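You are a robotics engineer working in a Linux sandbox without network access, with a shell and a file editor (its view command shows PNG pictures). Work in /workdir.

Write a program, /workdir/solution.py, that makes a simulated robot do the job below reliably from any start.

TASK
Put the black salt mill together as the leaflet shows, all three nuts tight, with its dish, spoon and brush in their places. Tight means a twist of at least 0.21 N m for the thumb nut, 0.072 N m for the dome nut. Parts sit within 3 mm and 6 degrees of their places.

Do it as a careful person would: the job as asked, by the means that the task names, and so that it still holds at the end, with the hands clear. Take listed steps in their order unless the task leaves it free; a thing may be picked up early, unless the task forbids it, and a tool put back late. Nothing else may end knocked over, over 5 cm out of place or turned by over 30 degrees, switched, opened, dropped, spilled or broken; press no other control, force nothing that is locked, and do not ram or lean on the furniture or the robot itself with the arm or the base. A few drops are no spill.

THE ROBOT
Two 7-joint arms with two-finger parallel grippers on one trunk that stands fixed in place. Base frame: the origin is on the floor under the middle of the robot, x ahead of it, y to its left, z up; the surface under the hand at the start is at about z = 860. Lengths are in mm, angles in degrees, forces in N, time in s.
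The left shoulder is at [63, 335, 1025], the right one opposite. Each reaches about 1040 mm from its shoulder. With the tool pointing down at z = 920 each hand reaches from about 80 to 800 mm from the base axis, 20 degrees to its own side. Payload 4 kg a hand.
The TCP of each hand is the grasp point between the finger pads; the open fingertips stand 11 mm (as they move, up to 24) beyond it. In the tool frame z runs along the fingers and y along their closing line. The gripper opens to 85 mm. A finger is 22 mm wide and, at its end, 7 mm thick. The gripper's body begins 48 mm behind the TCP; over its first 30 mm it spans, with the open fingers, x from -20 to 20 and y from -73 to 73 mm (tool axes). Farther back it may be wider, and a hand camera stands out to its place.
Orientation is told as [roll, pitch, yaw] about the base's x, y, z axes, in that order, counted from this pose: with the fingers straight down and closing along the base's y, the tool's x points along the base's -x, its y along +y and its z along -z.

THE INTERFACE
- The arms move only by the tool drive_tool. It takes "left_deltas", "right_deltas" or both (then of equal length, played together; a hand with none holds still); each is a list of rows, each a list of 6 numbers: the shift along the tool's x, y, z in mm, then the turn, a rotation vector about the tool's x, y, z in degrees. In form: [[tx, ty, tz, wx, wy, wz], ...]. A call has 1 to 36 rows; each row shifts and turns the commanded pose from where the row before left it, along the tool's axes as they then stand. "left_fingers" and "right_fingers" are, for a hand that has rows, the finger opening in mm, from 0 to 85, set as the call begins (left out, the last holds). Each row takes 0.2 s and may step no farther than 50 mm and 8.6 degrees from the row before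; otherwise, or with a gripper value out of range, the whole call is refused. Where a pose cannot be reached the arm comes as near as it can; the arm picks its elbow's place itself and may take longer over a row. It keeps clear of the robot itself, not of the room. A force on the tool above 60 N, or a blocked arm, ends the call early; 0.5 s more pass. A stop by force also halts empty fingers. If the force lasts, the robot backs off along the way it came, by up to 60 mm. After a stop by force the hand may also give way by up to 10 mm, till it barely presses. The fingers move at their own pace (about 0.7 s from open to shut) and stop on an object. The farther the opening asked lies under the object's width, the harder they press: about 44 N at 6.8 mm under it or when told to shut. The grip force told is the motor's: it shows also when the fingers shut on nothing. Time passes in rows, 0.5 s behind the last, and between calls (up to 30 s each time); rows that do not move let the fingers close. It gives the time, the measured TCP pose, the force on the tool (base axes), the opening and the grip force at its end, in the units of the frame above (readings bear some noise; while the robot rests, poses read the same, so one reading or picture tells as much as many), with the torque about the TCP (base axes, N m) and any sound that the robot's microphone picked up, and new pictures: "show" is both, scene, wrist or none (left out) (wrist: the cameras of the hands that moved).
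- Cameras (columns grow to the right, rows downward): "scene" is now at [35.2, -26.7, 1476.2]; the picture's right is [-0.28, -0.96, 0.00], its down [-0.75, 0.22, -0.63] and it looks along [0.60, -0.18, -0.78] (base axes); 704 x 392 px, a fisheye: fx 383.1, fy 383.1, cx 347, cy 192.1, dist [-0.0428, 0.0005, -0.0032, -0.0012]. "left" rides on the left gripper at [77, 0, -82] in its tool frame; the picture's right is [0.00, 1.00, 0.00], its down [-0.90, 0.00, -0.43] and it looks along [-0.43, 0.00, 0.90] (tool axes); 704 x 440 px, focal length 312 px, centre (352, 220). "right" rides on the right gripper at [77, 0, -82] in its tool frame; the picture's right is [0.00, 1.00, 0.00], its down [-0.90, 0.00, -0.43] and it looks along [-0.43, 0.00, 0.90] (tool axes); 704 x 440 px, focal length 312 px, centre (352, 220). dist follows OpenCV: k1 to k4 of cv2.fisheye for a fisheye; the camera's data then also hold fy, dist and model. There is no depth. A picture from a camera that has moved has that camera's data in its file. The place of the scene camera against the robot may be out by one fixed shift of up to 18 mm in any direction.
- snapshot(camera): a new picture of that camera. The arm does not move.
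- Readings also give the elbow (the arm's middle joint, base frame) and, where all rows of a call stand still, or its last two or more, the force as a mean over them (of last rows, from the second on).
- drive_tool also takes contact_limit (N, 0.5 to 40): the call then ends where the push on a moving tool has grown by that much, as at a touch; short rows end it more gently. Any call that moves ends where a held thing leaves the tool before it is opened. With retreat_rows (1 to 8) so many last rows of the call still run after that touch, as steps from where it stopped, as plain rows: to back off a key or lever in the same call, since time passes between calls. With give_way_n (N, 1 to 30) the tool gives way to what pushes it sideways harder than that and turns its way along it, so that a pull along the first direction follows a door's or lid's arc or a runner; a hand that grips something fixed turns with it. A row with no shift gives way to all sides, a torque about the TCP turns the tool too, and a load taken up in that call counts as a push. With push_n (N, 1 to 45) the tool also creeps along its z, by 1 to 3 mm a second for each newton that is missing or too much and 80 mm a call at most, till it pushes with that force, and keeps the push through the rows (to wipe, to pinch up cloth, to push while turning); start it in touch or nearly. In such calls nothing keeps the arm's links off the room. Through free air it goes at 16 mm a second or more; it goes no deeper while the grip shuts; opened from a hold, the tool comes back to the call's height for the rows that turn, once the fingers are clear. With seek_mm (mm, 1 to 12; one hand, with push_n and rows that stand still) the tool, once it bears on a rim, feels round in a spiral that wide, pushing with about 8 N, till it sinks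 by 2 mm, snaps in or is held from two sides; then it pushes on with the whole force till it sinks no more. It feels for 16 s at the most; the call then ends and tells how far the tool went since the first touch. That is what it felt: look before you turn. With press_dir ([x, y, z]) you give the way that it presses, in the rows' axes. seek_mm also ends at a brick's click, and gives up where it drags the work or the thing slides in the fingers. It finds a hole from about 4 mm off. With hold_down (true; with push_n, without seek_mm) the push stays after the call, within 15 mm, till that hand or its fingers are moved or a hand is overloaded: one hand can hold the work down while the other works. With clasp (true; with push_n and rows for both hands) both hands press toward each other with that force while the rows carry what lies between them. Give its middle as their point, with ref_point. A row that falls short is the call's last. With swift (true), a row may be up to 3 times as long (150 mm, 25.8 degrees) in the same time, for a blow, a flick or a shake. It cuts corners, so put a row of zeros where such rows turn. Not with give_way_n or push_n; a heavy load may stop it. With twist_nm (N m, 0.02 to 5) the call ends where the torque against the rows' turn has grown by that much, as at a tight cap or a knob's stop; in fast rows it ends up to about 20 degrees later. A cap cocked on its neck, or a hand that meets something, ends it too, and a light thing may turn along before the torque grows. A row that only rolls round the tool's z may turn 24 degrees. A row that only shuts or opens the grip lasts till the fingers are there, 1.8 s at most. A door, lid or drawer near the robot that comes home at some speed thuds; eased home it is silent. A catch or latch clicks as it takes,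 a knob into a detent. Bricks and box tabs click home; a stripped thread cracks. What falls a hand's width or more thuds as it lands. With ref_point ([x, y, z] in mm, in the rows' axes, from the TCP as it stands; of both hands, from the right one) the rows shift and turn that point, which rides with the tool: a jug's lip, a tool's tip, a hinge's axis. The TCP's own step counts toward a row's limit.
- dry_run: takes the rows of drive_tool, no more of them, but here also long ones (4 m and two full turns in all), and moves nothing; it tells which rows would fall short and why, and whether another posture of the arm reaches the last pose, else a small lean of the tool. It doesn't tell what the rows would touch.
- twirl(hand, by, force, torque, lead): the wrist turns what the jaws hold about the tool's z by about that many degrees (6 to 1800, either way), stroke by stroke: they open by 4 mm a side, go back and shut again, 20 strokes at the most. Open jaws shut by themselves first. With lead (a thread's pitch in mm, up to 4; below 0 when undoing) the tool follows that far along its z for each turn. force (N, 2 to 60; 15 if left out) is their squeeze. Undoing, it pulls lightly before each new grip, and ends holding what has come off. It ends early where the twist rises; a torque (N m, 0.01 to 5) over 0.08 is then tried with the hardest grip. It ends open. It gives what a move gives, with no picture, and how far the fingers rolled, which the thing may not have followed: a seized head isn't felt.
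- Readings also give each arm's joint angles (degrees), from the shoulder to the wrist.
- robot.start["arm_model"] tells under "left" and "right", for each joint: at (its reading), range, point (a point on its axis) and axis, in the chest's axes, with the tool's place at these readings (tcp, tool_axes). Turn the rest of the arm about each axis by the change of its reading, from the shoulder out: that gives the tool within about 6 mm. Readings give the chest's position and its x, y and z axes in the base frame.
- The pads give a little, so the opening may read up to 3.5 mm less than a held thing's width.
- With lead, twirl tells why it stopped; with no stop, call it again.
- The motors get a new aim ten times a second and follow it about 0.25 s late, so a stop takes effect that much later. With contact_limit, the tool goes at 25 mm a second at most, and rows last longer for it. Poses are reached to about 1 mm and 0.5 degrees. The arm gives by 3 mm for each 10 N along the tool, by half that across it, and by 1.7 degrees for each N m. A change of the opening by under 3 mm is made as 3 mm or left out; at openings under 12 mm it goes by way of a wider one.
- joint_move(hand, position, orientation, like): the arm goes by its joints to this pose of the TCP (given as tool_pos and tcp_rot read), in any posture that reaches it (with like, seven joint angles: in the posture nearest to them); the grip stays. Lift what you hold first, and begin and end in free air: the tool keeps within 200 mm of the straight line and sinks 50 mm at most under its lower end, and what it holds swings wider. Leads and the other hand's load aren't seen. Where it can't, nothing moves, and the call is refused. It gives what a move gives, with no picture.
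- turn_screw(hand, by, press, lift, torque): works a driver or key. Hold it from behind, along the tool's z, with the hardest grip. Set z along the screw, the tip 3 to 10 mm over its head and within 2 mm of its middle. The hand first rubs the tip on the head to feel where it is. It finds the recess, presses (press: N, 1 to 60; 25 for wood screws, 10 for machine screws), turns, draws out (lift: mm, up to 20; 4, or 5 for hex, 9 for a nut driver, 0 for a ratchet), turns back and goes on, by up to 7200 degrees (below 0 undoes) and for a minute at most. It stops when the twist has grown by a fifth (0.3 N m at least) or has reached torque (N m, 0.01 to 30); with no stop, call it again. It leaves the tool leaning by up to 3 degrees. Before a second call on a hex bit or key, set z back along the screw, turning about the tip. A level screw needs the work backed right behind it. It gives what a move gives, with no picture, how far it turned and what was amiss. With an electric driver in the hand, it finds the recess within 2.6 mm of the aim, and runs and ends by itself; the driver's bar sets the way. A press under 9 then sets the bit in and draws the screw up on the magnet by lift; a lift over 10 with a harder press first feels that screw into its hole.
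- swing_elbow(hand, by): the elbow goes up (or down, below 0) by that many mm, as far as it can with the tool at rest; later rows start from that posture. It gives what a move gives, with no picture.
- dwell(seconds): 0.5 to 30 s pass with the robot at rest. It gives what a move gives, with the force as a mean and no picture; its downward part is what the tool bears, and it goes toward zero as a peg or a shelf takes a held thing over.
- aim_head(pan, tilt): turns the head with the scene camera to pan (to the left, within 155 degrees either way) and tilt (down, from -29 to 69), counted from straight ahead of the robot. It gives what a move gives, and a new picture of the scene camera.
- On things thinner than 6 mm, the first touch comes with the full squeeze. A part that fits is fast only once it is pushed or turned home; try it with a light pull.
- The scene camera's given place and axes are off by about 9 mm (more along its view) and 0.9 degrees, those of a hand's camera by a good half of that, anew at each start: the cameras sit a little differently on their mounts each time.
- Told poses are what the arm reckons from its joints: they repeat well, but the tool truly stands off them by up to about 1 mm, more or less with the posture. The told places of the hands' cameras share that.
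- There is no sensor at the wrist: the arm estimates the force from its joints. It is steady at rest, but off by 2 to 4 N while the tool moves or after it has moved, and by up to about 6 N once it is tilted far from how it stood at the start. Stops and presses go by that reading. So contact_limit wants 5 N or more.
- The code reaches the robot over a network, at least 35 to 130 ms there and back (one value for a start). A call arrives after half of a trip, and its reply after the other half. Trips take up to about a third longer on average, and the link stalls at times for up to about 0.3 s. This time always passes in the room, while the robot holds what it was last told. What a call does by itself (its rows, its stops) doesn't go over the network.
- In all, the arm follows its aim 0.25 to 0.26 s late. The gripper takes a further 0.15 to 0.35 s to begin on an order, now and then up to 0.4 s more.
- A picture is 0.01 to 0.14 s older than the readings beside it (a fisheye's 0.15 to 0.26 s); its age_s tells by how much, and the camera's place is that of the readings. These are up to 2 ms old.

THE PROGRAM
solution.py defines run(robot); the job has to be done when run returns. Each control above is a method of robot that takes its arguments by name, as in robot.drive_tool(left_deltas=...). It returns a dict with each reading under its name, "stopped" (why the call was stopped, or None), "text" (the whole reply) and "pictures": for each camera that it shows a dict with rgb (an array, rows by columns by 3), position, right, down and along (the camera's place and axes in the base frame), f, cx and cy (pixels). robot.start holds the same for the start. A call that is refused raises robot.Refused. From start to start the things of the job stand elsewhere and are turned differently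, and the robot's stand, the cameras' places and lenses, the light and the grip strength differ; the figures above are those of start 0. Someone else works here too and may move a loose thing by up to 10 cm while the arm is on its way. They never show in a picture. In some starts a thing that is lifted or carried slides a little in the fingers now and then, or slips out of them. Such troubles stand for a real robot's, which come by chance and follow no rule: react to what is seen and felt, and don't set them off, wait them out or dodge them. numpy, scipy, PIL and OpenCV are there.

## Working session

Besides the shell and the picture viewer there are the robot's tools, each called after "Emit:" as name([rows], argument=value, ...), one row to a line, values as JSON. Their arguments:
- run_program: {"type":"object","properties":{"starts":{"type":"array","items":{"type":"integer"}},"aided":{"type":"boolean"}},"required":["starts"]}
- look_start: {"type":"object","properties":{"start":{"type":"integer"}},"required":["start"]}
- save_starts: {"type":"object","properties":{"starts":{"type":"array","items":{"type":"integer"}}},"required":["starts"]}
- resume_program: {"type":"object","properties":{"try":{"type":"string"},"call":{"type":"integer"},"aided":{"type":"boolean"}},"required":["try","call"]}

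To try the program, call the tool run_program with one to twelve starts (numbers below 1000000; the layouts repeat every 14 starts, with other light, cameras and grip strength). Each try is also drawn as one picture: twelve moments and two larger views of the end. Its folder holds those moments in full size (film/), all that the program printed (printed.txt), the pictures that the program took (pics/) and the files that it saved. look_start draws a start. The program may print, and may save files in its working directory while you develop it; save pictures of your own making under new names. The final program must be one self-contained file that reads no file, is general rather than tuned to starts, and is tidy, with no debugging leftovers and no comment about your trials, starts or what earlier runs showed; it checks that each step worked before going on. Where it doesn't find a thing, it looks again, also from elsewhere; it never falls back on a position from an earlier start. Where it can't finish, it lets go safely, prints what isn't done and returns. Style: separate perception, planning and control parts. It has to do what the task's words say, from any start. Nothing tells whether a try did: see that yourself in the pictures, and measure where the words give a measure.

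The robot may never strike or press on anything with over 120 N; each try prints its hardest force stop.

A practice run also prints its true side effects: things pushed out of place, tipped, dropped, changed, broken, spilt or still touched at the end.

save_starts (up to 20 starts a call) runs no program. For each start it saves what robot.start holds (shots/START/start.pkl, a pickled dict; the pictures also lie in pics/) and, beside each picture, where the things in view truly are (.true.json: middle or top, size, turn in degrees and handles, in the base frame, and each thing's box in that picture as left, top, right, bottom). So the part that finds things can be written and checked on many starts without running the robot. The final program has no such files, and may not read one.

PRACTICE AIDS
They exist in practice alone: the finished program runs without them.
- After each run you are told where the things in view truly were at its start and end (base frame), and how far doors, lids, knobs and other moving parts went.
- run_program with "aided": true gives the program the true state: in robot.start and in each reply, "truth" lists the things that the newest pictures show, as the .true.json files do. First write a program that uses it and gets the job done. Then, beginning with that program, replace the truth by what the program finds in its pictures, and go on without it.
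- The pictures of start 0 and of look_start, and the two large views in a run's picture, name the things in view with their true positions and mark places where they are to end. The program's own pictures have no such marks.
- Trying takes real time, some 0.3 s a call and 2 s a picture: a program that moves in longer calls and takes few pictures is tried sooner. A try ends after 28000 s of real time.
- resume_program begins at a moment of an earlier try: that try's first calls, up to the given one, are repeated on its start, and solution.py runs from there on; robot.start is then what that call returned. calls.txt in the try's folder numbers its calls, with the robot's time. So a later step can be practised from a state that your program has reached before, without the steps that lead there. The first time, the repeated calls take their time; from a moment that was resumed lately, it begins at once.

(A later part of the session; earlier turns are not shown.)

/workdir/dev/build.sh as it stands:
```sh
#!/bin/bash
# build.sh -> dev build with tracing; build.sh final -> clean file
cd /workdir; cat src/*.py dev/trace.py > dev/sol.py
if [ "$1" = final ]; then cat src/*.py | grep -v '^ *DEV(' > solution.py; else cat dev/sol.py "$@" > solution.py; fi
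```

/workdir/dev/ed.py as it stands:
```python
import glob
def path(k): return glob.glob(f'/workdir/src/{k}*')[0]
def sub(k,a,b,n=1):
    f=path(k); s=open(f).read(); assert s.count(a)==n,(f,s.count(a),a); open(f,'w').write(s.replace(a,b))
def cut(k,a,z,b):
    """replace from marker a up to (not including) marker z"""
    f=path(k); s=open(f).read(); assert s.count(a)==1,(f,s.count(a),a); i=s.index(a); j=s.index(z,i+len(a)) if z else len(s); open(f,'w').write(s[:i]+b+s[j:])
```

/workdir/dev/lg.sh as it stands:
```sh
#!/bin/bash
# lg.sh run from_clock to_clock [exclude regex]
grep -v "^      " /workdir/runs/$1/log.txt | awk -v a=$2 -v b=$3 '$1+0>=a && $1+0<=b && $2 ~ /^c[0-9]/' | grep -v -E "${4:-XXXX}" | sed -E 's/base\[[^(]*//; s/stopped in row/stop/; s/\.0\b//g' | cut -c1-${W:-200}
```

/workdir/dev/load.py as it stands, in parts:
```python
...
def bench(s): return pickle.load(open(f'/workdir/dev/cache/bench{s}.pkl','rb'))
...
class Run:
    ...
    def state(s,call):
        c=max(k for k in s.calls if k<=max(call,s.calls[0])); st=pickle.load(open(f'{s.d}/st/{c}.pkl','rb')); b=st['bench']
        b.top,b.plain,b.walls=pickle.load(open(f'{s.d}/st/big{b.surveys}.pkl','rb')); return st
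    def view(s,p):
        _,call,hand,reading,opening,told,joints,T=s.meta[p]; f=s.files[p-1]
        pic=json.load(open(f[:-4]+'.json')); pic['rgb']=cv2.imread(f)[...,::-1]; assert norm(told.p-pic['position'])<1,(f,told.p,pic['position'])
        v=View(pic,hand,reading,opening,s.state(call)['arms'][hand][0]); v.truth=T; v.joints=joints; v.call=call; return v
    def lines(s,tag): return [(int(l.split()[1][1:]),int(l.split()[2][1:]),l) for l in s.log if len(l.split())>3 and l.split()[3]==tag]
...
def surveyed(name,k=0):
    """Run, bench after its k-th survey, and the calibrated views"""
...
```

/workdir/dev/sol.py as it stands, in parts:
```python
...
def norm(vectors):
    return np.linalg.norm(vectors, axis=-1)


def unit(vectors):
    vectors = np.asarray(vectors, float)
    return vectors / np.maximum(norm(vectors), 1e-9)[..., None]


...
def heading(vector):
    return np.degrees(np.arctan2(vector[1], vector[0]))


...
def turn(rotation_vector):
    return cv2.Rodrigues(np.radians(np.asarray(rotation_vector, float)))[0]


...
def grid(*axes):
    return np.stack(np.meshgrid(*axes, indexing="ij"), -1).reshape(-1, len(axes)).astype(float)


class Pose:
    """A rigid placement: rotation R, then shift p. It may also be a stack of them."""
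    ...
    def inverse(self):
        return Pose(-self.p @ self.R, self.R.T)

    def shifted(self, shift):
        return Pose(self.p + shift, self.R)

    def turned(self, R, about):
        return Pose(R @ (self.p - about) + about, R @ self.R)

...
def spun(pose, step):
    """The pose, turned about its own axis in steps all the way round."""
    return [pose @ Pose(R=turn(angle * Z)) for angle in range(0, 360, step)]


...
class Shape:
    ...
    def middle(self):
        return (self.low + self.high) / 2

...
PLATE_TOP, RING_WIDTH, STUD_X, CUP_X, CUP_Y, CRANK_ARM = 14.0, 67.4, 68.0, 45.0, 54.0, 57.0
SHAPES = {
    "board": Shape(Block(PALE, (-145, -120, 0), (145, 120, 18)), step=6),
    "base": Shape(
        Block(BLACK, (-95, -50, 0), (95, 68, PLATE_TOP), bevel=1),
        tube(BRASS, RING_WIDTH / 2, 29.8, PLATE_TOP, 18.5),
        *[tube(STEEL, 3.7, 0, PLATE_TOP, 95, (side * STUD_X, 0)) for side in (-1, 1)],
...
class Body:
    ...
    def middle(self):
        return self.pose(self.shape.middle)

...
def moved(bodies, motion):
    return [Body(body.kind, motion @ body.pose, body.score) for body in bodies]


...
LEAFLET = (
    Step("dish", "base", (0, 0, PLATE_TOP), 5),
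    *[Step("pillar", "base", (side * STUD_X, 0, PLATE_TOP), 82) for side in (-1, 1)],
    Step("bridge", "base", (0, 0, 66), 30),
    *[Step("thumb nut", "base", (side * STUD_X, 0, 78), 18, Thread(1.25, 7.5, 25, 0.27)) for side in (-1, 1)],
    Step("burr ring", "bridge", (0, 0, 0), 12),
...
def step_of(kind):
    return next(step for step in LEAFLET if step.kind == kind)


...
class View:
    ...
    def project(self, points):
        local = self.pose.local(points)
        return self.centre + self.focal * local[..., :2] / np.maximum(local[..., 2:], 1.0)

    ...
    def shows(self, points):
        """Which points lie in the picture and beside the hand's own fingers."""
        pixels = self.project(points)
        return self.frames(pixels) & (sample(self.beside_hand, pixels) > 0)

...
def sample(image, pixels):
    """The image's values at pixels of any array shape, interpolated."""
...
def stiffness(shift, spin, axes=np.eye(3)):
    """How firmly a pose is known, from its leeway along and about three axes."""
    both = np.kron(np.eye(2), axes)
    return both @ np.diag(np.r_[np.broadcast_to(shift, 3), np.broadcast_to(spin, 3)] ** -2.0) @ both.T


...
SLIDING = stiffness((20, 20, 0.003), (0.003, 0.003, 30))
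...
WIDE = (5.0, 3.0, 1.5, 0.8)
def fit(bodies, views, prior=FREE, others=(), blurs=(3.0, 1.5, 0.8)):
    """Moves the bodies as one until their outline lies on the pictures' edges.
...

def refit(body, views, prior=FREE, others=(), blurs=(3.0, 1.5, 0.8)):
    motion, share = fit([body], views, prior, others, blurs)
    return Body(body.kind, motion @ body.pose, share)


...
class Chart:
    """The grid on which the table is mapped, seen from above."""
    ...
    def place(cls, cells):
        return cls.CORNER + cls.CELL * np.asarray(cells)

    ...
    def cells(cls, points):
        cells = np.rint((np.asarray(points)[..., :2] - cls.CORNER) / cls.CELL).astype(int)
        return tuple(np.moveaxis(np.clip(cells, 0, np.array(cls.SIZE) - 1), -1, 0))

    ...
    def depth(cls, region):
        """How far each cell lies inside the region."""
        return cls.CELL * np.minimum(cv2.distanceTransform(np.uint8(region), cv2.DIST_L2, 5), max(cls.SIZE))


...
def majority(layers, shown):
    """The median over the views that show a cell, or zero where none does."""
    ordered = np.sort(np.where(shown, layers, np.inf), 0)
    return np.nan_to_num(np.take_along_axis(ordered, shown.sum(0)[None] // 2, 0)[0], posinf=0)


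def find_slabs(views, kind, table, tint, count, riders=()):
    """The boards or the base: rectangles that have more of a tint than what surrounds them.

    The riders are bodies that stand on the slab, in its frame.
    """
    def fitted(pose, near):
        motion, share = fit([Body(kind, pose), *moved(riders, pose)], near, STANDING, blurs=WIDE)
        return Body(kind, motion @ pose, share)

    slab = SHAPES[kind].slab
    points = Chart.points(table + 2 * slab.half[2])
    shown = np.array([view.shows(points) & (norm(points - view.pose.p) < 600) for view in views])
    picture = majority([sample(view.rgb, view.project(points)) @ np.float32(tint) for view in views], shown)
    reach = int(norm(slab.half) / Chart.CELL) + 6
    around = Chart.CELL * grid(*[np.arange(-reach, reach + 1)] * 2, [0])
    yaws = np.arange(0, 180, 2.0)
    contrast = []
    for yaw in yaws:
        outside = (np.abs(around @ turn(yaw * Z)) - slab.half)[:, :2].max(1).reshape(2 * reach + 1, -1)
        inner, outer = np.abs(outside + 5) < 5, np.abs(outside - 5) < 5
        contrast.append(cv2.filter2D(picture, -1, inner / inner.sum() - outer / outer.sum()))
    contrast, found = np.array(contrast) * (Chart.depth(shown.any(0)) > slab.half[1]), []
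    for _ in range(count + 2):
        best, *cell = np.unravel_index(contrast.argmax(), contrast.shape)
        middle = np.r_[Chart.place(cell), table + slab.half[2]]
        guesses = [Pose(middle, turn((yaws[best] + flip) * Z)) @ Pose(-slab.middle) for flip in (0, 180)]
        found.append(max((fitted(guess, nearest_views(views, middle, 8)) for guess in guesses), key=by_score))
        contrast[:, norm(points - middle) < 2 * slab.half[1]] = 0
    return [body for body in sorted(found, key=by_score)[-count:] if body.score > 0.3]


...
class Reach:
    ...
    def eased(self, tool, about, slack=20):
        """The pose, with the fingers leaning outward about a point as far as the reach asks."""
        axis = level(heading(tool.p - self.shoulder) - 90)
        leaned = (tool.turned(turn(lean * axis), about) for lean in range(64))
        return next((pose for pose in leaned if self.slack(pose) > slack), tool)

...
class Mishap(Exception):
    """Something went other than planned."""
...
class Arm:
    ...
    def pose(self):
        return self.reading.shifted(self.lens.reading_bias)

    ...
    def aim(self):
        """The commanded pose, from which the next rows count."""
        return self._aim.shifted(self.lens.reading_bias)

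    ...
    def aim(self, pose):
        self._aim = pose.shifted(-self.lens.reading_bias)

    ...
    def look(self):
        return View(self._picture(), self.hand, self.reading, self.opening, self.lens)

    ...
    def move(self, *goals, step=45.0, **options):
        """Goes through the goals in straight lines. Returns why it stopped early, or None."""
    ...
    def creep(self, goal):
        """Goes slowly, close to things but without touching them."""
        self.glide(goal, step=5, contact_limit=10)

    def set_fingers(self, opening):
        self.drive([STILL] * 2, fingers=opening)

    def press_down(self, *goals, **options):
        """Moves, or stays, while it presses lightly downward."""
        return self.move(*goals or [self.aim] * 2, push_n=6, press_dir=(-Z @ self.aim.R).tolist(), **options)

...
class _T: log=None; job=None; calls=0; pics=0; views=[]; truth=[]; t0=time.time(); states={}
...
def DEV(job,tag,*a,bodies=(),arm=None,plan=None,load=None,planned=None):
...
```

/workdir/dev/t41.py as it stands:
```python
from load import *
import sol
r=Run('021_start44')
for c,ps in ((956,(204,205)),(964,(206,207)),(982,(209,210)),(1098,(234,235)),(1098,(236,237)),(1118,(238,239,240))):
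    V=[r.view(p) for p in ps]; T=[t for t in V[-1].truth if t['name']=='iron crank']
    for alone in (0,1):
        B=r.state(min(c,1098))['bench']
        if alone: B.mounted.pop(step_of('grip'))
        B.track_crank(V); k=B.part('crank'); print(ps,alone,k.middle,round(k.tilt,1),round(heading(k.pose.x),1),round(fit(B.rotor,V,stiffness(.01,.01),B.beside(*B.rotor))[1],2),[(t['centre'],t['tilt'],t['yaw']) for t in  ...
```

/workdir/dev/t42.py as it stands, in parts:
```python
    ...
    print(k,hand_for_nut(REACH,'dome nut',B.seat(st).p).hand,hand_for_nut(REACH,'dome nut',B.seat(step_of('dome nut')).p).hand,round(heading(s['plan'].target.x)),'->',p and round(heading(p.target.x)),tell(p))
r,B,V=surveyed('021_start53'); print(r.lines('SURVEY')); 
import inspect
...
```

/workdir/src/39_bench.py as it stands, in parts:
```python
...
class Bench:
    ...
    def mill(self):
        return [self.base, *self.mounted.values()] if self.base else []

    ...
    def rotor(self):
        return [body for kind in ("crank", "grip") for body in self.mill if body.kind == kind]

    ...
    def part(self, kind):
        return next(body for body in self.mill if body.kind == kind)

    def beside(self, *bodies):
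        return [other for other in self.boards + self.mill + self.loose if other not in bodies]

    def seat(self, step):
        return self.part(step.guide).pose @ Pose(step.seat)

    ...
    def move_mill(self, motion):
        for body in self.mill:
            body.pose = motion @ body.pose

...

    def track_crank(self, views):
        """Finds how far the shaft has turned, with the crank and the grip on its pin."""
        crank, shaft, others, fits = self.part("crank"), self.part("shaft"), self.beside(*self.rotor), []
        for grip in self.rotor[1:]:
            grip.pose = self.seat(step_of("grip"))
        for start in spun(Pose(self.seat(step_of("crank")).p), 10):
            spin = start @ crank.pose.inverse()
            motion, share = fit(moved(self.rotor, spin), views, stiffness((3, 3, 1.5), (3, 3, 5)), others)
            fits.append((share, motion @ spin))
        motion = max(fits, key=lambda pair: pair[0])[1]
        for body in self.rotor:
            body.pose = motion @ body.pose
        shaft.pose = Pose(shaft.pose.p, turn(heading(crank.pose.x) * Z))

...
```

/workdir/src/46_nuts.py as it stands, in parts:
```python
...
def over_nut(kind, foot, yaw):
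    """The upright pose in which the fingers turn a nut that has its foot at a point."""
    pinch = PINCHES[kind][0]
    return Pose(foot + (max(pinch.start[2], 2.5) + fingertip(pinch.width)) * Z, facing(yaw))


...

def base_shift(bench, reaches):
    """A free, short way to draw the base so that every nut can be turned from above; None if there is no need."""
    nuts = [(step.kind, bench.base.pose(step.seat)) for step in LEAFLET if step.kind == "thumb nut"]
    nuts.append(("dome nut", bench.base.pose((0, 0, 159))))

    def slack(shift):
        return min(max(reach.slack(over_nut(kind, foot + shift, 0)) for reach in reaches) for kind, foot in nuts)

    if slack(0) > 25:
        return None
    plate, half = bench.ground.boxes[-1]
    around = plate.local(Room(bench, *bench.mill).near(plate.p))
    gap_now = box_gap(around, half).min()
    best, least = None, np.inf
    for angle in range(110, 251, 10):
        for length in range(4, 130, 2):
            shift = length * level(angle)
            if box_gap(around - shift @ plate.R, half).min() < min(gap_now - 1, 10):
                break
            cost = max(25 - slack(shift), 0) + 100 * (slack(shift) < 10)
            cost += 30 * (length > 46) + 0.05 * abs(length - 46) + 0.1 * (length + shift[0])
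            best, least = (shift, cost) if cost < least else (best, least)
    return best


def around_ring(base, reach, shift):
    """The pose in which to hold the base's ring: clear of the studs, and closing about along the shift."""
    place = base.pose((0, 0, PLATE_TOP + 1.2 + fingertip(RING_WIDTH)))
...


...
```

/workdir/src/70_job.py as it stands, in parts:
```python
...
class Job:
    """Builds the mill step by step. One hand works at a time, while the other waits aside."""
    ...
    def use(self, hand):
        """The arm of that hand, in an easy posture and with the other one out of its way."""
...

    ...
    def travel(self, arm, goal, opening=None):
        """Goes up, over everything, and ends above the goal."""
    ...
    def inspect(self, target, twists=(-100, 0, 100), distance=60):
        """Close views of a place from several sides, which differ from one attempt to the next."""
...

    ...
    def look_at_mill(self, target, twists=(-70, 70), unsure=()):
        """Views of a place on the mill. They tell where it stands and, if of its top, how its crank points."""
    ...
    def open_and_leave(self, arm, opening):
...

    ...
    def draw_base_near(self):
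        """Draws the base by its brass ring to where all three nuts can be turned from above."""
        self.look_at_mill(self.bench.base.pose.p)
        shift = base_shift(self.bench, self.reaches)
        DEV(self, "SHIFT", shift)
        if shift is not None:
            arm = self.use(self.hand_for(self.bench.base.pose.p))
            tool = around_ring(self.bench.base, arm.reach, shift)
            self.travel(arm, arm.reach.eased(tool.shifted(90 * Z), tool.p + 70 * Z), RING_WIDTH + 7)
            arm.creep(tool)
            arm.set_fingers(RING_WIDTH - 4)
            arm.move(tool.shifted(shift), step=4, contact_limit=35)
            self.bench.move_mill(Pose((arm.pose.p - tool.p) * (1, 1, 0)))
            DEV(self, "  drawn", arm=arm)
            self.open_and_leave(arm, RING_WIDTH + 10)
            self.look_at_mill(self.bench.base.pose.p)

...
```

View /workdir/dev/m.png

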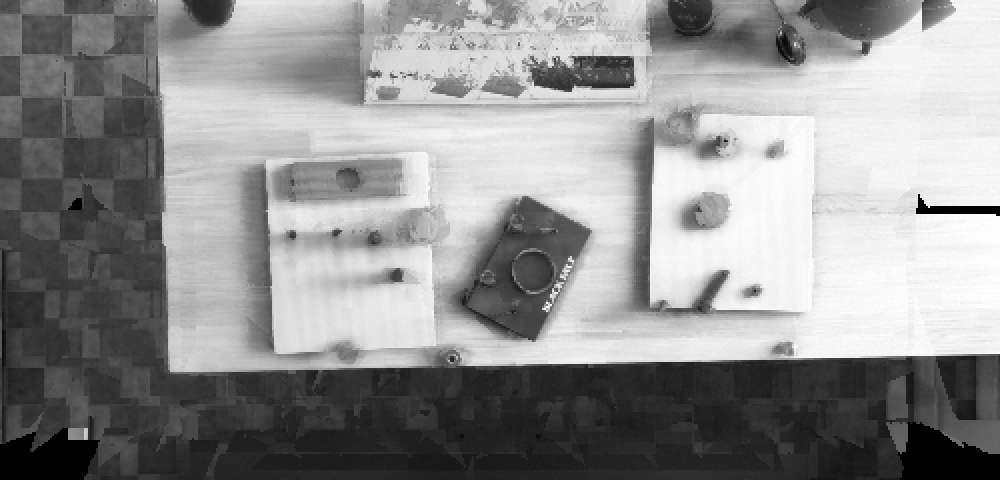

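```bash
cd /workdir/dev && export OMP_NUM_THREADS=1 OPENBLAS_NUM_THREADS=1; cat > t43.py <<'E'
from load import *
r,B,V=surveyed('021_start53'); print(B.base and B.base.middle); print('\n'.join(l[:150] for l in r.log[:26] if not l.startswith('   ')))
import inspect
src=inspect.getsource(find_slabs).replace("    contrast, found = np","    return np.array(contrast),shown\n    contrast, found = np"); exec(src)
C,shown=find_slabs(V,'base',B.table,(-1,0,0),1)
c=Chart.cells(np.array([555,-45.])); print(C[:,c[0],c[1]].max(),C.max(),Chart.depth(shown.any(0))[c]); u=Chart.place(np.argwhere(~shown.any(0))); print(u[norm(u-[555,-45])<200]); n=shown.sum(0); print(n[c[0]-30:c[0]+31:6,c[1]-30:c[1]+31:6])
print([ (v.hand,v.pose.p.round().tolist()) for v in V])
E
python3 t43.py
```

```text
None
104 c104 p26 SURVEY 860.0 [] 
104 c104 p26 MISHAP the base is not to be seen
234 c206 p50 SURVEY 860.1 [] 
49.14308 81.451584 598.53955
[]
[[ 7  5  5  5  5  6  7  6  6  7  6]
 [ 7  5  5  5  5  6  6  6  6  6  6]
 [ 8  6  6  5  6  5  6  7  7  7  6]
 [ 7  6  7  7  7  5  7  8  7  7  5]
 [ 7  7  7  7  7  7 10 10  9  9  7]
 [ 7  7  7  7  7  7 10 10  9  9  7]
 [ 7  7  7  7  7  7 10 11 10  9  8]
 [ 8  8  8  8  8  8 11 12 12 10  9]
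 [ 8  8  8  8  8  9 11 12 12 10  8]
 [ 8  8  8  9  9  9 11 11 11 10  8]
 [ 6  7  5  6  6  7  8  9  9  8  6]]
[('left', [448.0, 350.0, 1167.0]), ('left', [448.0, 179.0, 1164.0]), ('left', [448.0, 8.0, 1165.0]), ('left', [670.0, 68.0, 1199.0]), ('left', [670.0, 258.0, 1198.0]), ('left', [671.0, 448.0, 1199.0]), ('left', [611.0, 579.0, 1165.0]), ('left', [611.0, 410.0, 1165.0]), ('left', [611.0, 239.0, 1165.0]), ('left', [549.0, 98.0, 1175.0]), ('left', [549.0, 288.0, 1176.0]), ('left', [549.0, 468.0, 1176.0]), ('right', [451.0, -354.0, 1170.0]), ('right', [451.0, -184.0, 1167.0]), ('right', [451.0, -14.0, 1168.0]), ('right', [666.0, -73.0, 1198.0]), ('right', [666.0, -264.0, 1198.0]), ('right', [666.0, -453.0, 1197.0]), ('right', [607.0, -578.0, 1167.0]), ('right', [607.0, -408.0, 1167.0]), ('right', [606.0, -237.0, 1166.0]), ('right', [544.0, -103.0, 1177.0]), ('right', [544.0, -293.0, 1177.0]), ('right', [544.0, -473.0, 1177.0])]
```

```bash
cd /workdir/dev && export OMP_NUM_THREADS=1 OPENBLAS_NUM_THREADS=1; cat > t43.py <<'E'
from load import *
names=sorted(d.split('/')[3] for d in glob.glob('/workdir/runs/0[12]*/st/views.pkl') if d.split('/')[3]>'019')[int(sys.argv[1])::2]
for name in names:
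    r=Run(name); L=r.lines('SURVEY'); c,p,_=L[0]; B=r.state(c)['bench']; views=[r.view(q) for q in range(p-23,p+1)]
    base=B.base or r.state(L[1][0])['bench'].base; out=name
    for kind,tint,T in (('base',(-1,0,0),[base]),('board',(0,0,1),B.boards)):
        slab = SHAPES[kind].slab
        points = Chart.points(B.table + 2 * slab.half[2])
        shown = np.array([view.shows(points) & (norm(points - view.pose.p) < 600) for view in views])
        picture = majority([sample(view.rgb, view.project(points)) @ np.float32(tint) for view in views], shown)
        reach = int(norm(slab.half) / Chart.CELL) + 6
        around = Chart.CELL * grid(*[np.arange(-reach, reach + 1)] * 2, [0])
        C=[]
        for yaw in np.arange(0,180,2.):
            loc=(around @ turn(yaw * Z)).reshape(2*reach+1,-1,3)
            outside = (np.abs(loc) - slab.half)[..., :2].max(-1); cs=[]
            for s in (1,-1):
                h=s*(loc[...,1]/slab.half[1]+loc[...,0]/slab.half[0])>0
                inner, outer = h&(np.abs(outside + 5) < 5), h&(np.abs(outside - 5) < 5)
                cs.append(cv2.filter2D(picture, -1, inner / inner.sum() - outer / outer.sum()))
            C.append((np.mean(cs,0),np.min(cs,0)))
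        C=np.max(C,0)*(Chart.depth(shown.any(0)) > slab.half[1])
        D=[norm((points-b.middle)[...,:2]) for b in T]; far=np.min(D,0)>2*slab.half[1]
        out+=f" | {kind} "+' ; '.join(f"{[round(float(c[d<15].max())) for d in D]} vs {c[far].max():.0f}" for c in C)
    print(out,flush=True)
E
(timeout 550 python3 t43.py 0 > o0.txt & timeout 550 python3 t43.py 1 > o1.txt; wait); cat o0.txt o1.txt
```

```text
019_start17 | base [76] vs 57 ; [75] vs 35 | board [74, 75] vs 42 ; [70, 66] vs 34
019_start20 | base [79] vs 55 ; [75] vs 52 | board [60, 76] vs 54 ; [53, 74] vs 34
019_start26 | base [74] vs 49 ; [68] vs 33 | board [79, 68] vs 46 ; [74, 53] vs 43
020_start34 | base [78] vs 48 ; [75] vs 38 | board [61, 73] vs 41 ; [53, 72] vs 36
020_start36 | base [79] vs 56 ; [75] vs 42 | board [71, 79] vs 42 ; [71, 76] vs 37
020_start40 | base [63] vs 49 ; [57] vs 36 | board [83, 67] vs 45 ; [78, 56] vs 45
020_start43 | base [69] vs 40 ; [59] vs 33 | board [75, 83] vs 47 ; [69, 79] vs 38
021_start45 | base [73] vs 58 ; [70] vs 35 | board [69, 74] vs 47 ; [60, 69] vs 34
021_start47 | base [66] vs 46 ; [64] vs 32 | board [62, 65] vs 41 ; [59, 53] vs 34
021_start51 | base [79] vs 62 ; [76] vs 34 | board [83, 70] vs 45 ; [79, 61] vs 35
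021_start55 | base [66] vs 44 ; [61] vs 31 | board [67, 87] vs 44 ; [61, 76] vs 37
021_start69 | base [65] vs 60 ; [60] vs 57 | board [82, 70] vs 58 ; [67, 64] vs 49
019_start18 | base [78] vs 51 ; [71] vs 33 | board [85, 66] vs 53 ; [84, 65] vs 43
019_start23 | base [62] vs 53 ; [59] vs 39 | board [54, 75] vs 52 ; [46, 64] vs 40
020_start28 | base [65] vs 42 ; [64] vs 36 | board [69, 94] vs 40 ; [63, 86] vs 33
020_start35 | base [49] vs 48 ; [46] vs 39 | board [82, 82] vs 64 ; [81, 82] vs 62
020_start38 | base [72] vs 41 ; [66] vs 25 | board [67, 98] vs 52 ; [64, 98] vs 34
020_start41 | base [73] vs 65 ; [73] vs 43 | board [93, 65] vs 47 ; [85, 61] vs 40
021_start44 | base [78] vs 64 ; [74] vs 37 | board [67, 92] vs 50 ; [60, 89] vs 50
021_start46 | base [65] vs 66 ; [60] vs 46 | board [57, 96] vs 58 ; [55, 90] vs 35
021_start50 | base [72] vs 62 ; [68] vs 43 | board [81, 86] vs 63 ; [77, 73] vs 35
021_start53 | base [57] vs 61 ; [52] vs 35 | board [98, 70] vs 61 ; [92, 69] vs 58
021_start57 | base [55] vs 50 ; [52] vs 37 | board [72, 92] vs 47 ; [65, 77] vs 40
```

```bash
cd /workdir/dev && export OMP_NUM_THREADS=1 OPENBLAS_NUM_THREADS=1; cat > e1.py <<'E'
from ed import *
sub('36','''    """The boards or the base: rectangles that have more of a tint than what surrounds them.
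''','''    """The boards or the base: rectangles that have more of a tint than what surrounds them on either side.
''')
sub('36','''    slab = SHAPES[kind].slab
    points = Chart.points(table + 2 * slab.half[2])
''','''    def half_contrast(yaw):
        local = (around @ turn(yaw * Z)).reshape(2 * reach + 1, -1, 3)
        outside, half = (np.abs(local) - slab.half)[..., :2].max(-1), (local / slab.half).sum(-1) > 0
        inner, outer = half & (np.abs(outside + 5) < 5), half & (np.abs(outside - 5) < 5)
        return cv2.filter2D(picture, -1, inner / inner.sum() - outer / outer.sum())

    slab = SHAPES[kind].slab
    points = Chart.points(table + 2 * slab.half[2])
''')
cut('36','''    contrast = []
''','''        best, *cell =''','''    contrast = np.array([np.minimum(half_contrast(yaw), half_contrast(yaw + 180)) for yaw in yaws])
    contrast, found = contrast * (Chart.depth(shown.any(0)) > slab.half[1]), []
    for _ in range(count + 4):
''')
E
python3 e1.py; ./build.sh; cat > t43.py <<'E'
from load import *
names=sorted(d.split('/')[3] for d in glob.glob('/workdir/runs/0[12]*/st/views.pkl') if d.split('/')[3]>'020')[int(sys.argv[1])::2]
for name in names:
  r=Run(name); L=r.lines('SURVEY')
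  for c,p,_ in L:
    B=r.state(c)['bench']; views=[r.view(q) for q in range(p-23,p+1)]
    base=B.base or r.state(L[1][0])['bench'].base; out=f'{name} c{c}'; t=time.time()
    for kind,tint,T in (('base',(-1,0,0),[base]),('board',(0,0,1),B.boards)):
        F=find_slabs(views,kind,B.table,tint,len(T),moved(B.mill[1:],base.pose.inverse()) if kind=='base' else ())
        out+=f" | {kind} "+' '.join(f"s{f.score:.2f} d{min(norm(f.middle-b.middle) for b in T):.1f}" for f in F)
    print(out,round(time.time()-t),flush=True)
E
(timeout 550 python3 t43.py 0 > o0.txt 2>&1 & timeout 550 python3 t43.py 1 > o1.txt 2>&1; wait); cat o0.txt o1.txt
```

```text
020_start28 c104 | base s0.59 d0.2 | board s0.62 d0.3 s0.71 d0.2 4
020_start35 c105 | base s0.64 d0.5 | board s0.70 d0.3 s0.73 d0.3 4
020_start38 c104 | base s0.58 d0.2 | board s0.61 d0.2 s0.75 d0.3 4
020_start41 c104 | base s0.59 d0.4 | board s0.65 d0.2 s0.65 d0.6 4
021_start44 c104 | base s0.65 d0.1 | board s0.67 d0.2 s0.70 d0.1 4
021_start46 c107 | base s0.57 d0.5 | board s0.62 d0.2 s0.63 d0.4 4
021_start50 c104 | base s0.66 d0.3 | board s0.64 d0.0 s0.73 d0.2 4
021_start50 c230 | base s0.66 d0.2 | board s0.61 d0.1 s0.76 d0.4 4
021_start50 c356 | base s0.66 d0.3 | board s0.61 d0.1 s0.70 d0.1 4
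021_start53 c104 | base s0.59 d0.4 | board s0.63 d0.1 s0.66 d0.3 4
021_start53 c206 | base s0.59 d0.2 | board s0.62 d0.4 s0.67 d0.2 4
021_start57 c107 | base s0.66 d0.2 | board s0.75 d0.1 s0.76 d0.2 4
020_start34 c104 | base s0.63 d0.3 | board s0.66 d0.1 s0.69 d0.2 4
020_start36 c107 | base s0.56 d0.3 | board s0.65 d0.2 s0.71 d0.1 3
020_start36 c233 | base s0.59 d0.3 | board s0.60 d0.4 s0.71 d0.3 4
020_start40 c104 | base s0.58 d0.4 | board s0.68 d0.4 s0.69 d0.2 4
020_start43 c104 | base s0.60 d0.1 | board s0.73 d0.2 s0.74 d0.2 4
020_start43 c230 | base s0.61 d0.2 | board s0.70 d0.2 s0.73 d0.2 4
021_start45 c104 | base s0.61 d0.1 | board s0.64 d0.1 s0.74 d0.1 4
021_start47 c104 | base s0.61 d0.3 | board s0.62 d0.1 s0.64 d0.3 4
021_start51 c104 | base s0.51 d0.3 | board s0.58 d0.1 s0.59 d0.2 4
021_start51 c548 | base s0.44 d0.6 | board s0.58 d0.4 s0.70 d0.5 5
021_start55 c107 | base s0.68 d0.3 | board s0.70 d0.3 s0.71 d0.1 4
021_start69 c104 | base s0.54 d0.8 | board s0.64 d0.6 s0.69 d0.3 4
```

```bash
cd /workdir && grep -E "SHIFT|drawn|no longer" runs/0{19,20,21}*/log.txt | grep -v "SHIFT None" | cut -c6-230; grep -n "RING_WIDTH\|PLATE_TOP" src/22_parts.py; sed -n 100,135p runs/021_start50/calls.txt | cut -c1-150
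```

```text
019_start17/log.txt:219 c163 p38 SHIFT [-39.8 -23.0 0]
019_start17/log.txt:231 c169 p38   drawn | off[1.8 3.4 0.37] F[6.9 5.4 1.5] w66.8 
019_start20/log.txt:830 c433 p96 MISHAP the thumb nut is no longer where it was
020_start36/log.txt:156 c118 p28 SHIFT [-46.0 0 0]
020_start36/log.txt:169 c124 p28   drawn | off[0 0 0] F[10.6 -0.3 0.3] w67.0 
020_start36/log.txt:279 c233 p54 MISHAP the mill is no longer where it was
020_start36/log.txt:1693 c918 p200 MISHAP the crank is no longer where it was
020_start38/log.txt:746 c389 p86 MISHAP the thumb nut is no longer where it was
020_start41/log.txt:156 c115 p28 SHIFT [-46.0 0 0]
020_start41/log.txt:173 c121 p28   drawn | off[0 0 0] F[9.0 1.1 -0.8] w66.0 
020_start43/log.txt:143 c112 p28 SHIFT [-46.0 0 0]
020_start43/log.txt:158 c118 p28   drawn | off[0 0 0] F[-2.3 -0.8 -1.0] w63.3 stopped in row 12 (right han
020_start43/log.txt:269 c230 p54 MISHAP the mill is no longer where it was
020_start43/log.txt:1056 c623 p138 MISHAP the thumb nut is no longer where it was
021_start45/log.txt:220 c163 p38 SHIFT [-39.8 -23.0 0]
021_start45/log.txt:231 c169 p38   drawn | off[2.1 3.8 -0.85] F[5.9 5.6 -2.6] w66.5 
021_start50/log.txt:155 c115 p28 SHIFT [-46.0 0 0]
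021_start50/log.txt:167 c121 p28   drawn | off[0 0 0] F[0.1 -1.3 1.6] w61.1 stopped in row 6 (left hand)
021_start50/log.txt:282 c230 p54 MISHAP the mill is no longer where it was
021_start50/log.txt:328 c241 p56 SHIFT [-46.0 0 0]
021_start50/log.txt:341 c247 p56   drawn | off[0 0 0] F[0 -0.8 2.0] w62.9 stopped in row 6 (left hand)
021_start50/log.txt:457 c356 p82 MISHAP the mill is no longer where it was
021_start53/log.txt:487 c365 p87 MISHAP the bridge is no longer where it was
021_start55/log.txt:159 c118 p28 SHIFT [-46.0 0 0]
021_start55/log.txt:176 c124 p28   drawn | off[0 0 0] F[9.5 1.1 -0.9] w66.0 
021_start57/log.txt:150 c115 p28 SHIFT [-46.0 0 0]
021_start57/log.txt:166 c121 p28   drawn | off[0 0 0] F[9.2 -1.8 0.4] w65.5 
021_start69/log.txt:149 c115 p28 SHIFT [-46.0 0 0]
021_start69/log.txt:164 c121 p28   drawn | off[0 0 0] F[4.1 1.2 0.5] w66.3 stopped in row 8 (left hand)
1:PLATE_TOP, RING_WIDTH, STUD_X, CUP_X, CUP_Y, CRANK_ARM = 14.0, 67.4, 68.0, 45.0, 54.0, 57.0
6:        Block(BLACK, (-95, -50, 0), (95, 68, PLATE_TOP), bevel=1),
7:        tube(BRASS, RING_WIDTH / 2, 29.8, PLATE_TOP, 18.5),
8:        *[tube(STEEL, 3.7, 0, PLATE_TOP, 95, (side * STUD_X, 0)) for side in (-1, 1)],
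9:        *[tube(BRASS, 10, 6.3, PLATE_TOP, 32.5, (side * CUP_X, CUP_Y)) for side in (-1, 1)],
118:    Step("dish", "base", (0, 0, PLATE_TOP), 5),
119:    *[Step("pillar", "base", (side * STUD_X, 0, PLATE_TOP), 82) for side in (-1, 1)],
130:    Step("spoon", "base", (-CUP_X, CUP_Y, PLATE_TOP), 19),
131:    Step("brush", "base", (CUP_X, CUP_Y, PLATE_TOP), 19),
100 104.8 s snapshot
101 105.0 s dry_run
102 106.0 s drive_tool
103 108.4 s drive_tool
104 108.5 s snapshot
105 138.7 s dry_run
106 139.7 s drive_tool
107 141.7 s drive_tool
108 141.9 s dry_run
109 142.9 s drive_tool
110 148.8 s drive_tool
111 148.9 s snapshot
112 149.1 s dry_run
113 150.1 s drive_tool
114 155.0 s drive_tool
115 155.1 s snapshot
116 156.6 s dry_run
117 157.7 s drive_tool
118 158.9 s drive_tool
119 163.5 s drive_tool
120 164.9 s drive_tool
121 167.0 s drive_tool
122 168.2 s drive_tool
123 169.8 s drive_tool
124 170.0 s dry_run
125 171.4 s drive_tool
126 172.9 s drive_tool
127 173.0 s snapshot
128 173.2 s dry_run
129 174.2 s drive_tool
130 179.2 s drive_tool
131 179.4 s snapshot
132 179.6 s dry_run
133 180.8 s drive_tool
134 185.6 s drive_tool
135 185.8 s snapshot
```

```bash
cd /workdir; W=220 dev/lg.sh 021_start50 140 520 | head -30; grep -A1 -h "drawn" runs/020_start36/log.txt runs/021_start69/log.txt; cd dev; export OMP_NUM_THREADS=1; cat > t44.py <<'E'
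from load import *
for n,ps in (('021_start50',(28,29,56,57)),('020_start36',(28,29)),('020_start43',(28,29)),('021_start69',(28,29))):
    r=Run(n); print(n,[[ (t['centre'],t['yaw'],t['tilt']) for t in r.meta[p][-1] if t['name']=='mill base'] for p in ps])
E
python3 t44.py; grep -h -i "stop\|left" ../runs/021_start50/printed.txt | head
```

```text
155 c115 p28   mill 0.53 [0.13 0.44 -0]
155 c115 p28 SHIFT [-46 0 0]
167 c121 p28   drawn | off[0 0 0] F[0.1 -1.3 1.6] w61.1 stop 6 (left hand)
179 c131 p30   mill 0.14 [-1.7 0.56 0]
282 c230 p54 SURVEY 860.2 [] 
282 c230 p54 MISHAP the mill is no longer where it was
328 c241 p56   mill 0.6 [0.11 0.33 -0]
328 c241 p56 SHIFT [-46 0 0]
341 c247 p56   drawn | off[0 0 0] F[0 -0.8 2] w62.9 stop 6 (left hand)
353 c257 p58   mill 0.2 [3.2 0.83 -0]
457 c356 p82 SURVEY 860 [] 
457 c356 p82 MISHAP the mill is no longer where it was
503 c367 p84   mill 0.57 [0.23 0.66 0]
503 c367 p84 SHIFT None
518 c379 p87   recognise dish[581.9 296.3 896.2] t0 s0.76 (true d[-1 1 -1] t0)
518 c379 p87 LOCATE dish dish[582 296.4 896.1] t0 s0.79 (true d[-1 1 -1] t0) dish[581.9 296.3 896.2] t0 s0.76 (true d[-1 1 -1] t0)
518 c380 p87 PLAN dish left w57.4 g1.8 | [582 296 917] l0 w[63 0 -33] o16 c0 | [599 56 912] l0 w[72 0 15] o16 c0 ->tilt0
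169 c124 p28   drawn | off[0 0 0] F[10.6 -0.3 0.3] w67.0 
182 c134 p30   mill 0.18 [2.8 4.0 0]
--
164 c121 p28   drawn | off[0 0 0] F[4.1 1.2 0.5] w66.3 stopped in row 8 (left hand)
176 c131 p30   mill 0.51 [0.2 -1.8 -0]
021_start50 [[([608.0, 45.0, 908.0], -176.0, 0)], [([604.0, 46.0, 908.0], -176.0, 0)], [([604.0, 46.0, 908.0], -176.0, 0)], [([598.0, 47.0, 908.0], -176.0, 0)]]
020_start36 [[([608.0, 45.0, 908.0], -176.0, 0)], [([574.0, 51.0, 908.0], -177.0, 0)]]
020_start43 [[([615.0, -24.0, 908.0], 104.0, 0)], [([590.0, -26.0, 908.0], 101.0, 0)]]
021_start69 [[([641.0, 8.0, 908.0], -119.0, 0)], [([620.0, 10.0, 908.0], -120.0, 0)]]
```

```bash
cd /workdir/dev && echo "021_start50 115" > resume.txt; cat > x6.py <<'E'

def _x6(self):
    def truth():
        self.arms['left'].look(); t=[t for t in _T.truth if t['name']=='mill base'][0]; return t
    for name,under,press,d in (('B',7,1,-40),('B',7,1,36),('A',10,0,-40),('B',7,1,30),('C',4,1,-40),('B',7,1,30),('O',4,0,-40)):
        shift=np.array([d,0,0.])
        if d>0: shift[0]=606-self.bench.base.middle[0]
        arm = self.use('left')
        tool = around_ring(self.bench.base, arm.reach, shift)
        self.travel(arm, arm.reach.eased(tool.shifted(90 * Z), tool.p + 70 * Z), RING_WIDTH + 7)
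        t0=truth()
        arm.creep(tool)
        arm.set_fingers(RING_WIDTH - under)
        DEV(self,'  shut',arm.pose.p-tool.p,arm=arm)
        if press:
            arm.press_down(); DEV(self,'  pressed',arm.pose.p-tool.p,arm=arm)
            arm.press_down(arm.aim.shifted(shift), step=4)
        else: arm.move(tool.shifted(shift), step=4, contact_limit=35)
        DEV(self, "  drawn", name, arm.pose.p-tool.p, arm=arm)
        self.open_and_leave(arm, RING_WIDTH + 10)
        arm.move(arm.reach.eased(arm.aim.shifted(70*Z),arm.aim.p+50*Z),step=10)
        t1=truth(); DEV(self,'  TRUE',np.subtract(t1['centre'],t0['centre']),t1['yaw']-t0['yaw'])
        b=self.bench.base; m=b.middle
        self.bench.move_mill(Pose().turned(turn((t1['yaw']-heading(b.pose.x))*Z),m).shifted((np.array(t1['centre'])-m)*(1,1,0)))
        self.look_at_mill(self.bench.base.pose.p)
Job.run=_x6
E
./build.sh dev/x6.py
```

```text
(no output)
```

Emit:
resume_program(try="021_start50", call=115, aided=true)

```text
start 50: the program ran to its end; ended at 374 s after 143 calls; force stops 0; side effects: none; picture: runs/022_start50/film.png
truly, at the start (base frame, mm): mill base middle [608.0, 45.0, 908.0], turned -176.0 degrees; small glass dish middle [581.0, 297.0, 895.0], turned -168.0 degrees; wooden pillar middle [485.0, 305.0, 904.0], turned -21.0 degrees; wooden pillar middle [546.0, 404.0, 904.0], turned -131.0 degrees; wooden bridge middle [702.0, 300.0, 884.0], turned -92.0 degrees; burr ring middle [648.0, -160.0, 888.0], turned -86.0 degrees; burr shaft middle [679.0, -282.0, 913.0], turned -88.0 degrees; glass hopper middle [470.0, -214.0, 901.0], turned 84.0 degrees; hopper cover middle [541.0, -149.0, 886.0], turned -77.0 degrees; spacer ring middle [721.0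, -204.0, 883.0], turned -59.0 degrees; iron crank middle [543.0, -298.0, 892.0], turned 154.0 degrees; wooden grip middle [533.0, -243.0, 894.0], turned -179.0 degrees; salt spoon middle [615.0, 472.0, 917.0], turned -90.0 degrees; burr brush middle [615.0, 407.0, 913.0], turned -90.0 degrees; thumb nut middle [505.0, 542.0, 867.0], turned -165.0 degrees; thumb nut middle [429.0, 306.0, 874.0], turned 155.0 degrees
truly, at the end (base frame, mm): mill base middle [583.0, 37.0, 908.0], turned -179.0 degrees; small glass dish middle [581.0, 297.0, 895.0], turned -168.0 degrees; wooden pillar middle [485.0, 305.0, 904.0], turned -21.0 degrees; wooden pillar middle [546.0, 404.0, 904.0], turned -131.0 degrees; wooden bridge middle [702.0, 300.0, 884.0], turned -92.0 degrees; burr ring middle [648.0, -160.0, 888.0], turned -86.0 degrees; burr shaft middle [679.0, -282.0, 913.0], turned -88.0 degrees; glass hopper middle [470.0, -214.0, 901.0], turned 84.0 degrees; hopper cover middle [541.0, -149.0, 886.0], turned -77.0 degrees; iron crank middle [543.0, -298.0, 892.0], turned 154.0 degrees; wooden grip middle [533.0, -243.0, 894.0], turned -179.0 degrees; salt spoon middle [615.0, 472.0, 917.0], turned -90.0 degrees; burr brush middle [615.0, 407.0, 913.0], turned -90.0 degrees; thumb nut middle [505.0, 542.0, 867.0], turned -165.0 degrees; thumb nut middle [429.0, 306.0, 874.0], turned 155.0 degrees; dome nut middle [475.0, -319.0, 888.0], turned 174.0 degrees
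Not done: dish, pillar, pillar, bridge, thumb nut, thumb nut, burr ring, shaft, hopper, cover, spacer, crank, grip, dome nut, spoon, brush.
```

```bash
cd /workdir && cut -c1-200 runs/022_start50/log.txt
```

```text
164 c8 p3   shut [-0.07 0.56 -0.3] | off[0.02 0.23 -0.1] F[-1.5 -0.8 5.5] w66.8 
165 c9 p3   pressed [-0.07 0.66 -0.5] | off[0 0 0] F[-3.0 0.9 6.0] w66.8 
168 c10 p3   drawn B [-31.1 1.2 -1.7] | off[0 0 0] F[13.0 -2.2 7.4] w66.8 
174 c14 p4   TRUE [-28.0 4.0 0] -1.0
183 c22 p6   mill 0.53 [0.75 -0.32 -0]
196 c28 p7   shut [-0.13 0.37 -1.2] | off[-0.26 0.29 -0.65] F[-1.0 0.8 2.6] w66.8 
197 c29 p7   pressed [-0.13 0.37 -1.4] | off[0 0 0] F[-1.0 0 6.5] w66.8 
200 c30 p7   drawn B [18.1 -0.63 -2.0] | off[0 0 0] F[-14.9 0.3 6.4] w66.8 
206 c34 p8   TRUE [16.0 -3.0 0] -1.0
214 c42 p10   mill 0.53 [1.0 -0.39 -0]
227 c48 p11   shut [-0.28 0.03 -0.09] | off[-0.14 0.02 0] F[-1.1 -1.9 4.3] w66.8 
230 c49 p11   drawn A [-35.5 1.6 -1.8] | off[0 0 0] F[9.4 -1.9 2.5] w66.8 
236 c53 p12   TRUE [-32.0 5.0 0] 0
245 c61 p14   mill 0.55 [0.64 -0.36 -0]
259 c67 p15   shut [0.22 0.61 0.91] | off[0.11 0.26 0.4] F[-1.9 1.3 2.2] w66.8 
260 c68 p15   pressed [0.22 0.61 0.81] | off[0 0 0] F[-3.0 0.8 7.1] w66.8 
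263 c69 p15   drawn B [34.8 0.91 -2.1] | off[0 0 0] F[-16.7 3.1 8.0] w66.3 
269 c73 p16   TRUE [29.0 -6.0 0] 357.0
278 c81 p18   mill 0.51 [0.56 -0.29 -0]
288 c87 p19   shut [0.13 -0.07 -0.99] | off[0.02 -0.03 -0.44] F[-0.6 -1.0 2.8] w66.8 
289 c88 p19   pressed [0.13 -0.07 -0.99] | off[0 0 0] F[-1.1 -0.2 6.2] w66.8 
292 c89 p19   drawn C [-32.0 5.5 -1.9] | off[0 0 0] F[10.4 5.3 6.8] w66.0 
298 c93 p20   TRUE [-24.0 -5.0 0] -356.0
308 c101 p22   mill 0.53 [1.2 0.1 -0]
317 c107 p23   shut [0.14 0.35 0.51] | off[-0.18 0.48 0.26] F[-1.5 0.3 3.2] w66.8 
319 c108 p23   pressed [0.14 0.35 0.31] | off[0 0 0] F[-1.3 0.4 4.8] w66.8 
321 c109 p23   drawn B [30.7 -0.45 -2.2] | off[0 0 0] F[-15.0 2.7 2.8] w66.8 
328 c113 p24   TRUE [26.0 -6.0 0] -2.0
337 c121 p26   mill 0.54 [1.4 0.36 -0]
350 c127 p27   shut [-0.07 0.38 -0.68] | off[-0.28 0.34 -0.44] F[-3.2 1.3 2.4] w66.8 
352 c128 p27   drawn O [-28.3 -1.7 4.8] | off[0 0 0] F[-0.3 0.4 2.8] w63.7 stopped in row 9 (left hand)
358 c132 p28   TRUE [-12.0 3.0 0] 0
367 c140 p30   mill 0.55 [0.84 -0.55 -0]
374 c143 p30 END real 293.3 2.8 126
```

```bash
cd /workdir/dev && export OMP_NUM_THREADS=1 OPENBLAS_NUM_THREADS=1; cat > e1.py <<'E'
from ed import *
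sub('70','''            arm.set_fingers(RING_WIDTH - 4)
            arm.move(tool.shifted(shift), step=4, contact_limit=35)
            self.bench.move_mill(Pose((arm.pose.p - tool.p) * (1, 1, 0)))
''','''            arm.set_fingers(RING_WIDTH - 10)
            arm.move(tool.shifted(shift + 4 * unit(shift)), step=4, contact_limit=35)
''')
sub('70','''            self.open_and_leave(arm, RING_WIDTH + 10)
            self.look_at_mill(self.bench.base.pose.p)
''','''            arm.move(arm.pose.shifted(-2 * unit(shift)))
            self.open_and_leave(arm, RING_WIDTH + 10)
            self.bench.track_drawn(shift, self.inspect(self.bench.base.pose.p + shift))
            if nut_slack(self.bench, self.reaches, 0) < 8:
                raise Mishap("the base has not come near enough")
''')
sub('39','''    def track_crank(self, views):
''','''    def track_drawn(self, shift, views):
        """Finds how much of a shift the mill has followed."""
        guesses = [Pose(part * shift) for part in np.linspace(0, 1, 9)]
        self.move_mill(best_fit(self.mill, guesses, views, SLIDING, self.loose, WIDE))

    def track_crank(self, views):
''')
cut('39','''        crank, shaft, others, fits =''','''        for body in self.rotor:
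            body.pose = motion''','''        crank, shaft = self.part("crank"), self.part("shaft")
        for grip in self.rotor[1:]:
            grip.pose = self.seat(step_of("grip"))
        spins = [start @ crank.pose.inverse() for start in spun(Pose(self.seat(step_of("crank")).p), 10)]
        motion = best_fit(self.rotor, spins, views, stiffness((3, 3, 1.5), (3, 3, 5)), self.beside(*self.rotor))
''')
sub('34','''def refit(''','''def best_fit(bodies, guesses, *arguments):
    """The motion of the bodies that fits best, starting from each of several."""
    fits = [(guess, *fit(moved(bodies, guess), *arguments)) for guess in guesses]
    guess, motion, _ = max(fits, key=lambda found: found[2])
    return motion @ guess


def refit(''')
cut('46','''def base_shift(''','''    plate, half =''','''def nut_slack(bench, reaches, shift):
    """The reach to spare for turning the farthest nut from above, after a shift of the base."""
    nuts = [(step.kind, step.seat) for step in LEAFLET if step.kind == "thumb nut"] + [("dome nut", (0, 0, 159))]
    return min(max(reach.slack(over_nut(kind, bench.base.pose(foot) + shift, 0)) for reach in reaches)
               for kind, foot in nuts)


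def base_shift(bench, reaches):
    """A free, short way to draw the base so that every nut can be turned from above; None if there is no need."""
    if nut_slack(bench, reaches, 0) > 25:
        return None
''')
sub('46','''            cost = max(25 - slack(shift), 0) + 100 * (slack(shift) < 10)
''','''            slack = nut_slack(bench, reaches, shift)
            cost = max(25 - slack, 0) + 100 * (slack < 10)
''')
E
python3 e1.py; ./build.sh; cat > t44.py <<'E'
from load import *
for n,c,ps in (('021_start50',115,(29,30)),('020_start36',118,(29,30)),('020_start43',112,(29,30)),('021_start69',115,(29,30)),('021_start45',163,(39,40)),('021_start57',115,(29,30))):
    r=Run(n); B=r.state(c)['bench']; sh=base_shift(B,REACH); s0=nut_slack(B,REACH,0); s1=nut_slack(B,REACH,sh); B.track_drawn(sh,[r.view(p) for p in ps])
    print(n,sh,round(s0),round(s1),round(nut_slack(B,REACH,0)),base_shift(B,REACH),B.base.middle,round(heading(B.base.pose.x),1),[ (t['centre'],t['yaw'],t['tilt']) for t in r.meta[ps[0]][-1] if t['name']=='mill base'])
E
python3 t44.py
```

```text
021_start50 [-46.   0.   0.] 16 55 20 [-46.   0.   0.] [604.87  45.53 908.98] -176.5 [([604.0, 46.0, 908.0], -176.0, 0)]
020_start36 [-46.   0.   0.] 16 55 48 None [573.9   51.25 910.35] -176.4 [([574.0, 51.0, 908.0], -177.0, 0)]
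020_start43 [-46.   0.   0.] 13 48 33 None [588.8  -26.27 909.52] 101.4 [([590.0, -26.0, 908.0], 101.0, 0)]
021_start69 [-46.   0.   0.] 2 37 18 [-46.   0.   0.] [620.51  11.08 907.88] -120.2 [([620.0, 10.0, 908.0], -120.0, 0)]
021_start45 [-39.84 -23.     0.  ] -27 14 10 [-2.74 -7.52  0.  ] [636.53 -25.09 909.38] -89.1 [([637.0, -26.0, 908.0], -89.0, 0)]
021_start57 [-46.   0.   0.] 12 47 44 None [574.53 -24.96 909.44] 101.1 [([575.0, -26.0, 908.0], 101.0, 0)]
```

```bash
cd /workdir/dev && export OMP_NUM_THREADS=1 OPENBLAS_NUM_THREADS=1; cat > e1.py <<'E'
from ed import *
sub('70','''            arm.move(arm.pose.shifted(-2 * unit(shift)))
''','')
sub('70','''            if nut_slack(self.bench, self.reaches, 0) < 8:
''','''            if nut_slack(self.bench, self.reaches, 0) < 10 - self.attempt:
''')
E
python3 e1.py; ./build.sh final; python3 lint.py | tail; ./build.sh; python3 t41.py | head -4
```

```text
unread attr weights 856
unread attr slopes 860
unread attr weights 852
unread attr offsets 861
unread attr strengths 861
2800 lines
(204, 205) 0 [ 570.2   -34.16 1019.89] 1.4 152.5 0.38 [([569.0, -34.0, 1019.0], 0, 153.0)]
(204, 205) 1 [ 569.94  -34.27 1019.93] 0.3 152.6 0.57 [([569.0, -34.0, 1019.0], 0, 153.0)]
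(206, 207) 0 [ 570.19  -33.97 1019.62] 3.8 152.4 0.37 [([569.0, -34.0, 1019.0], 0, 153.0)]
(206, 207) 1 [ 569.63  -34.36 1019.7 ] 0.4 152.5 0.57 [([569.0, -34.0, 1019.0], 0, 153.0)]
```

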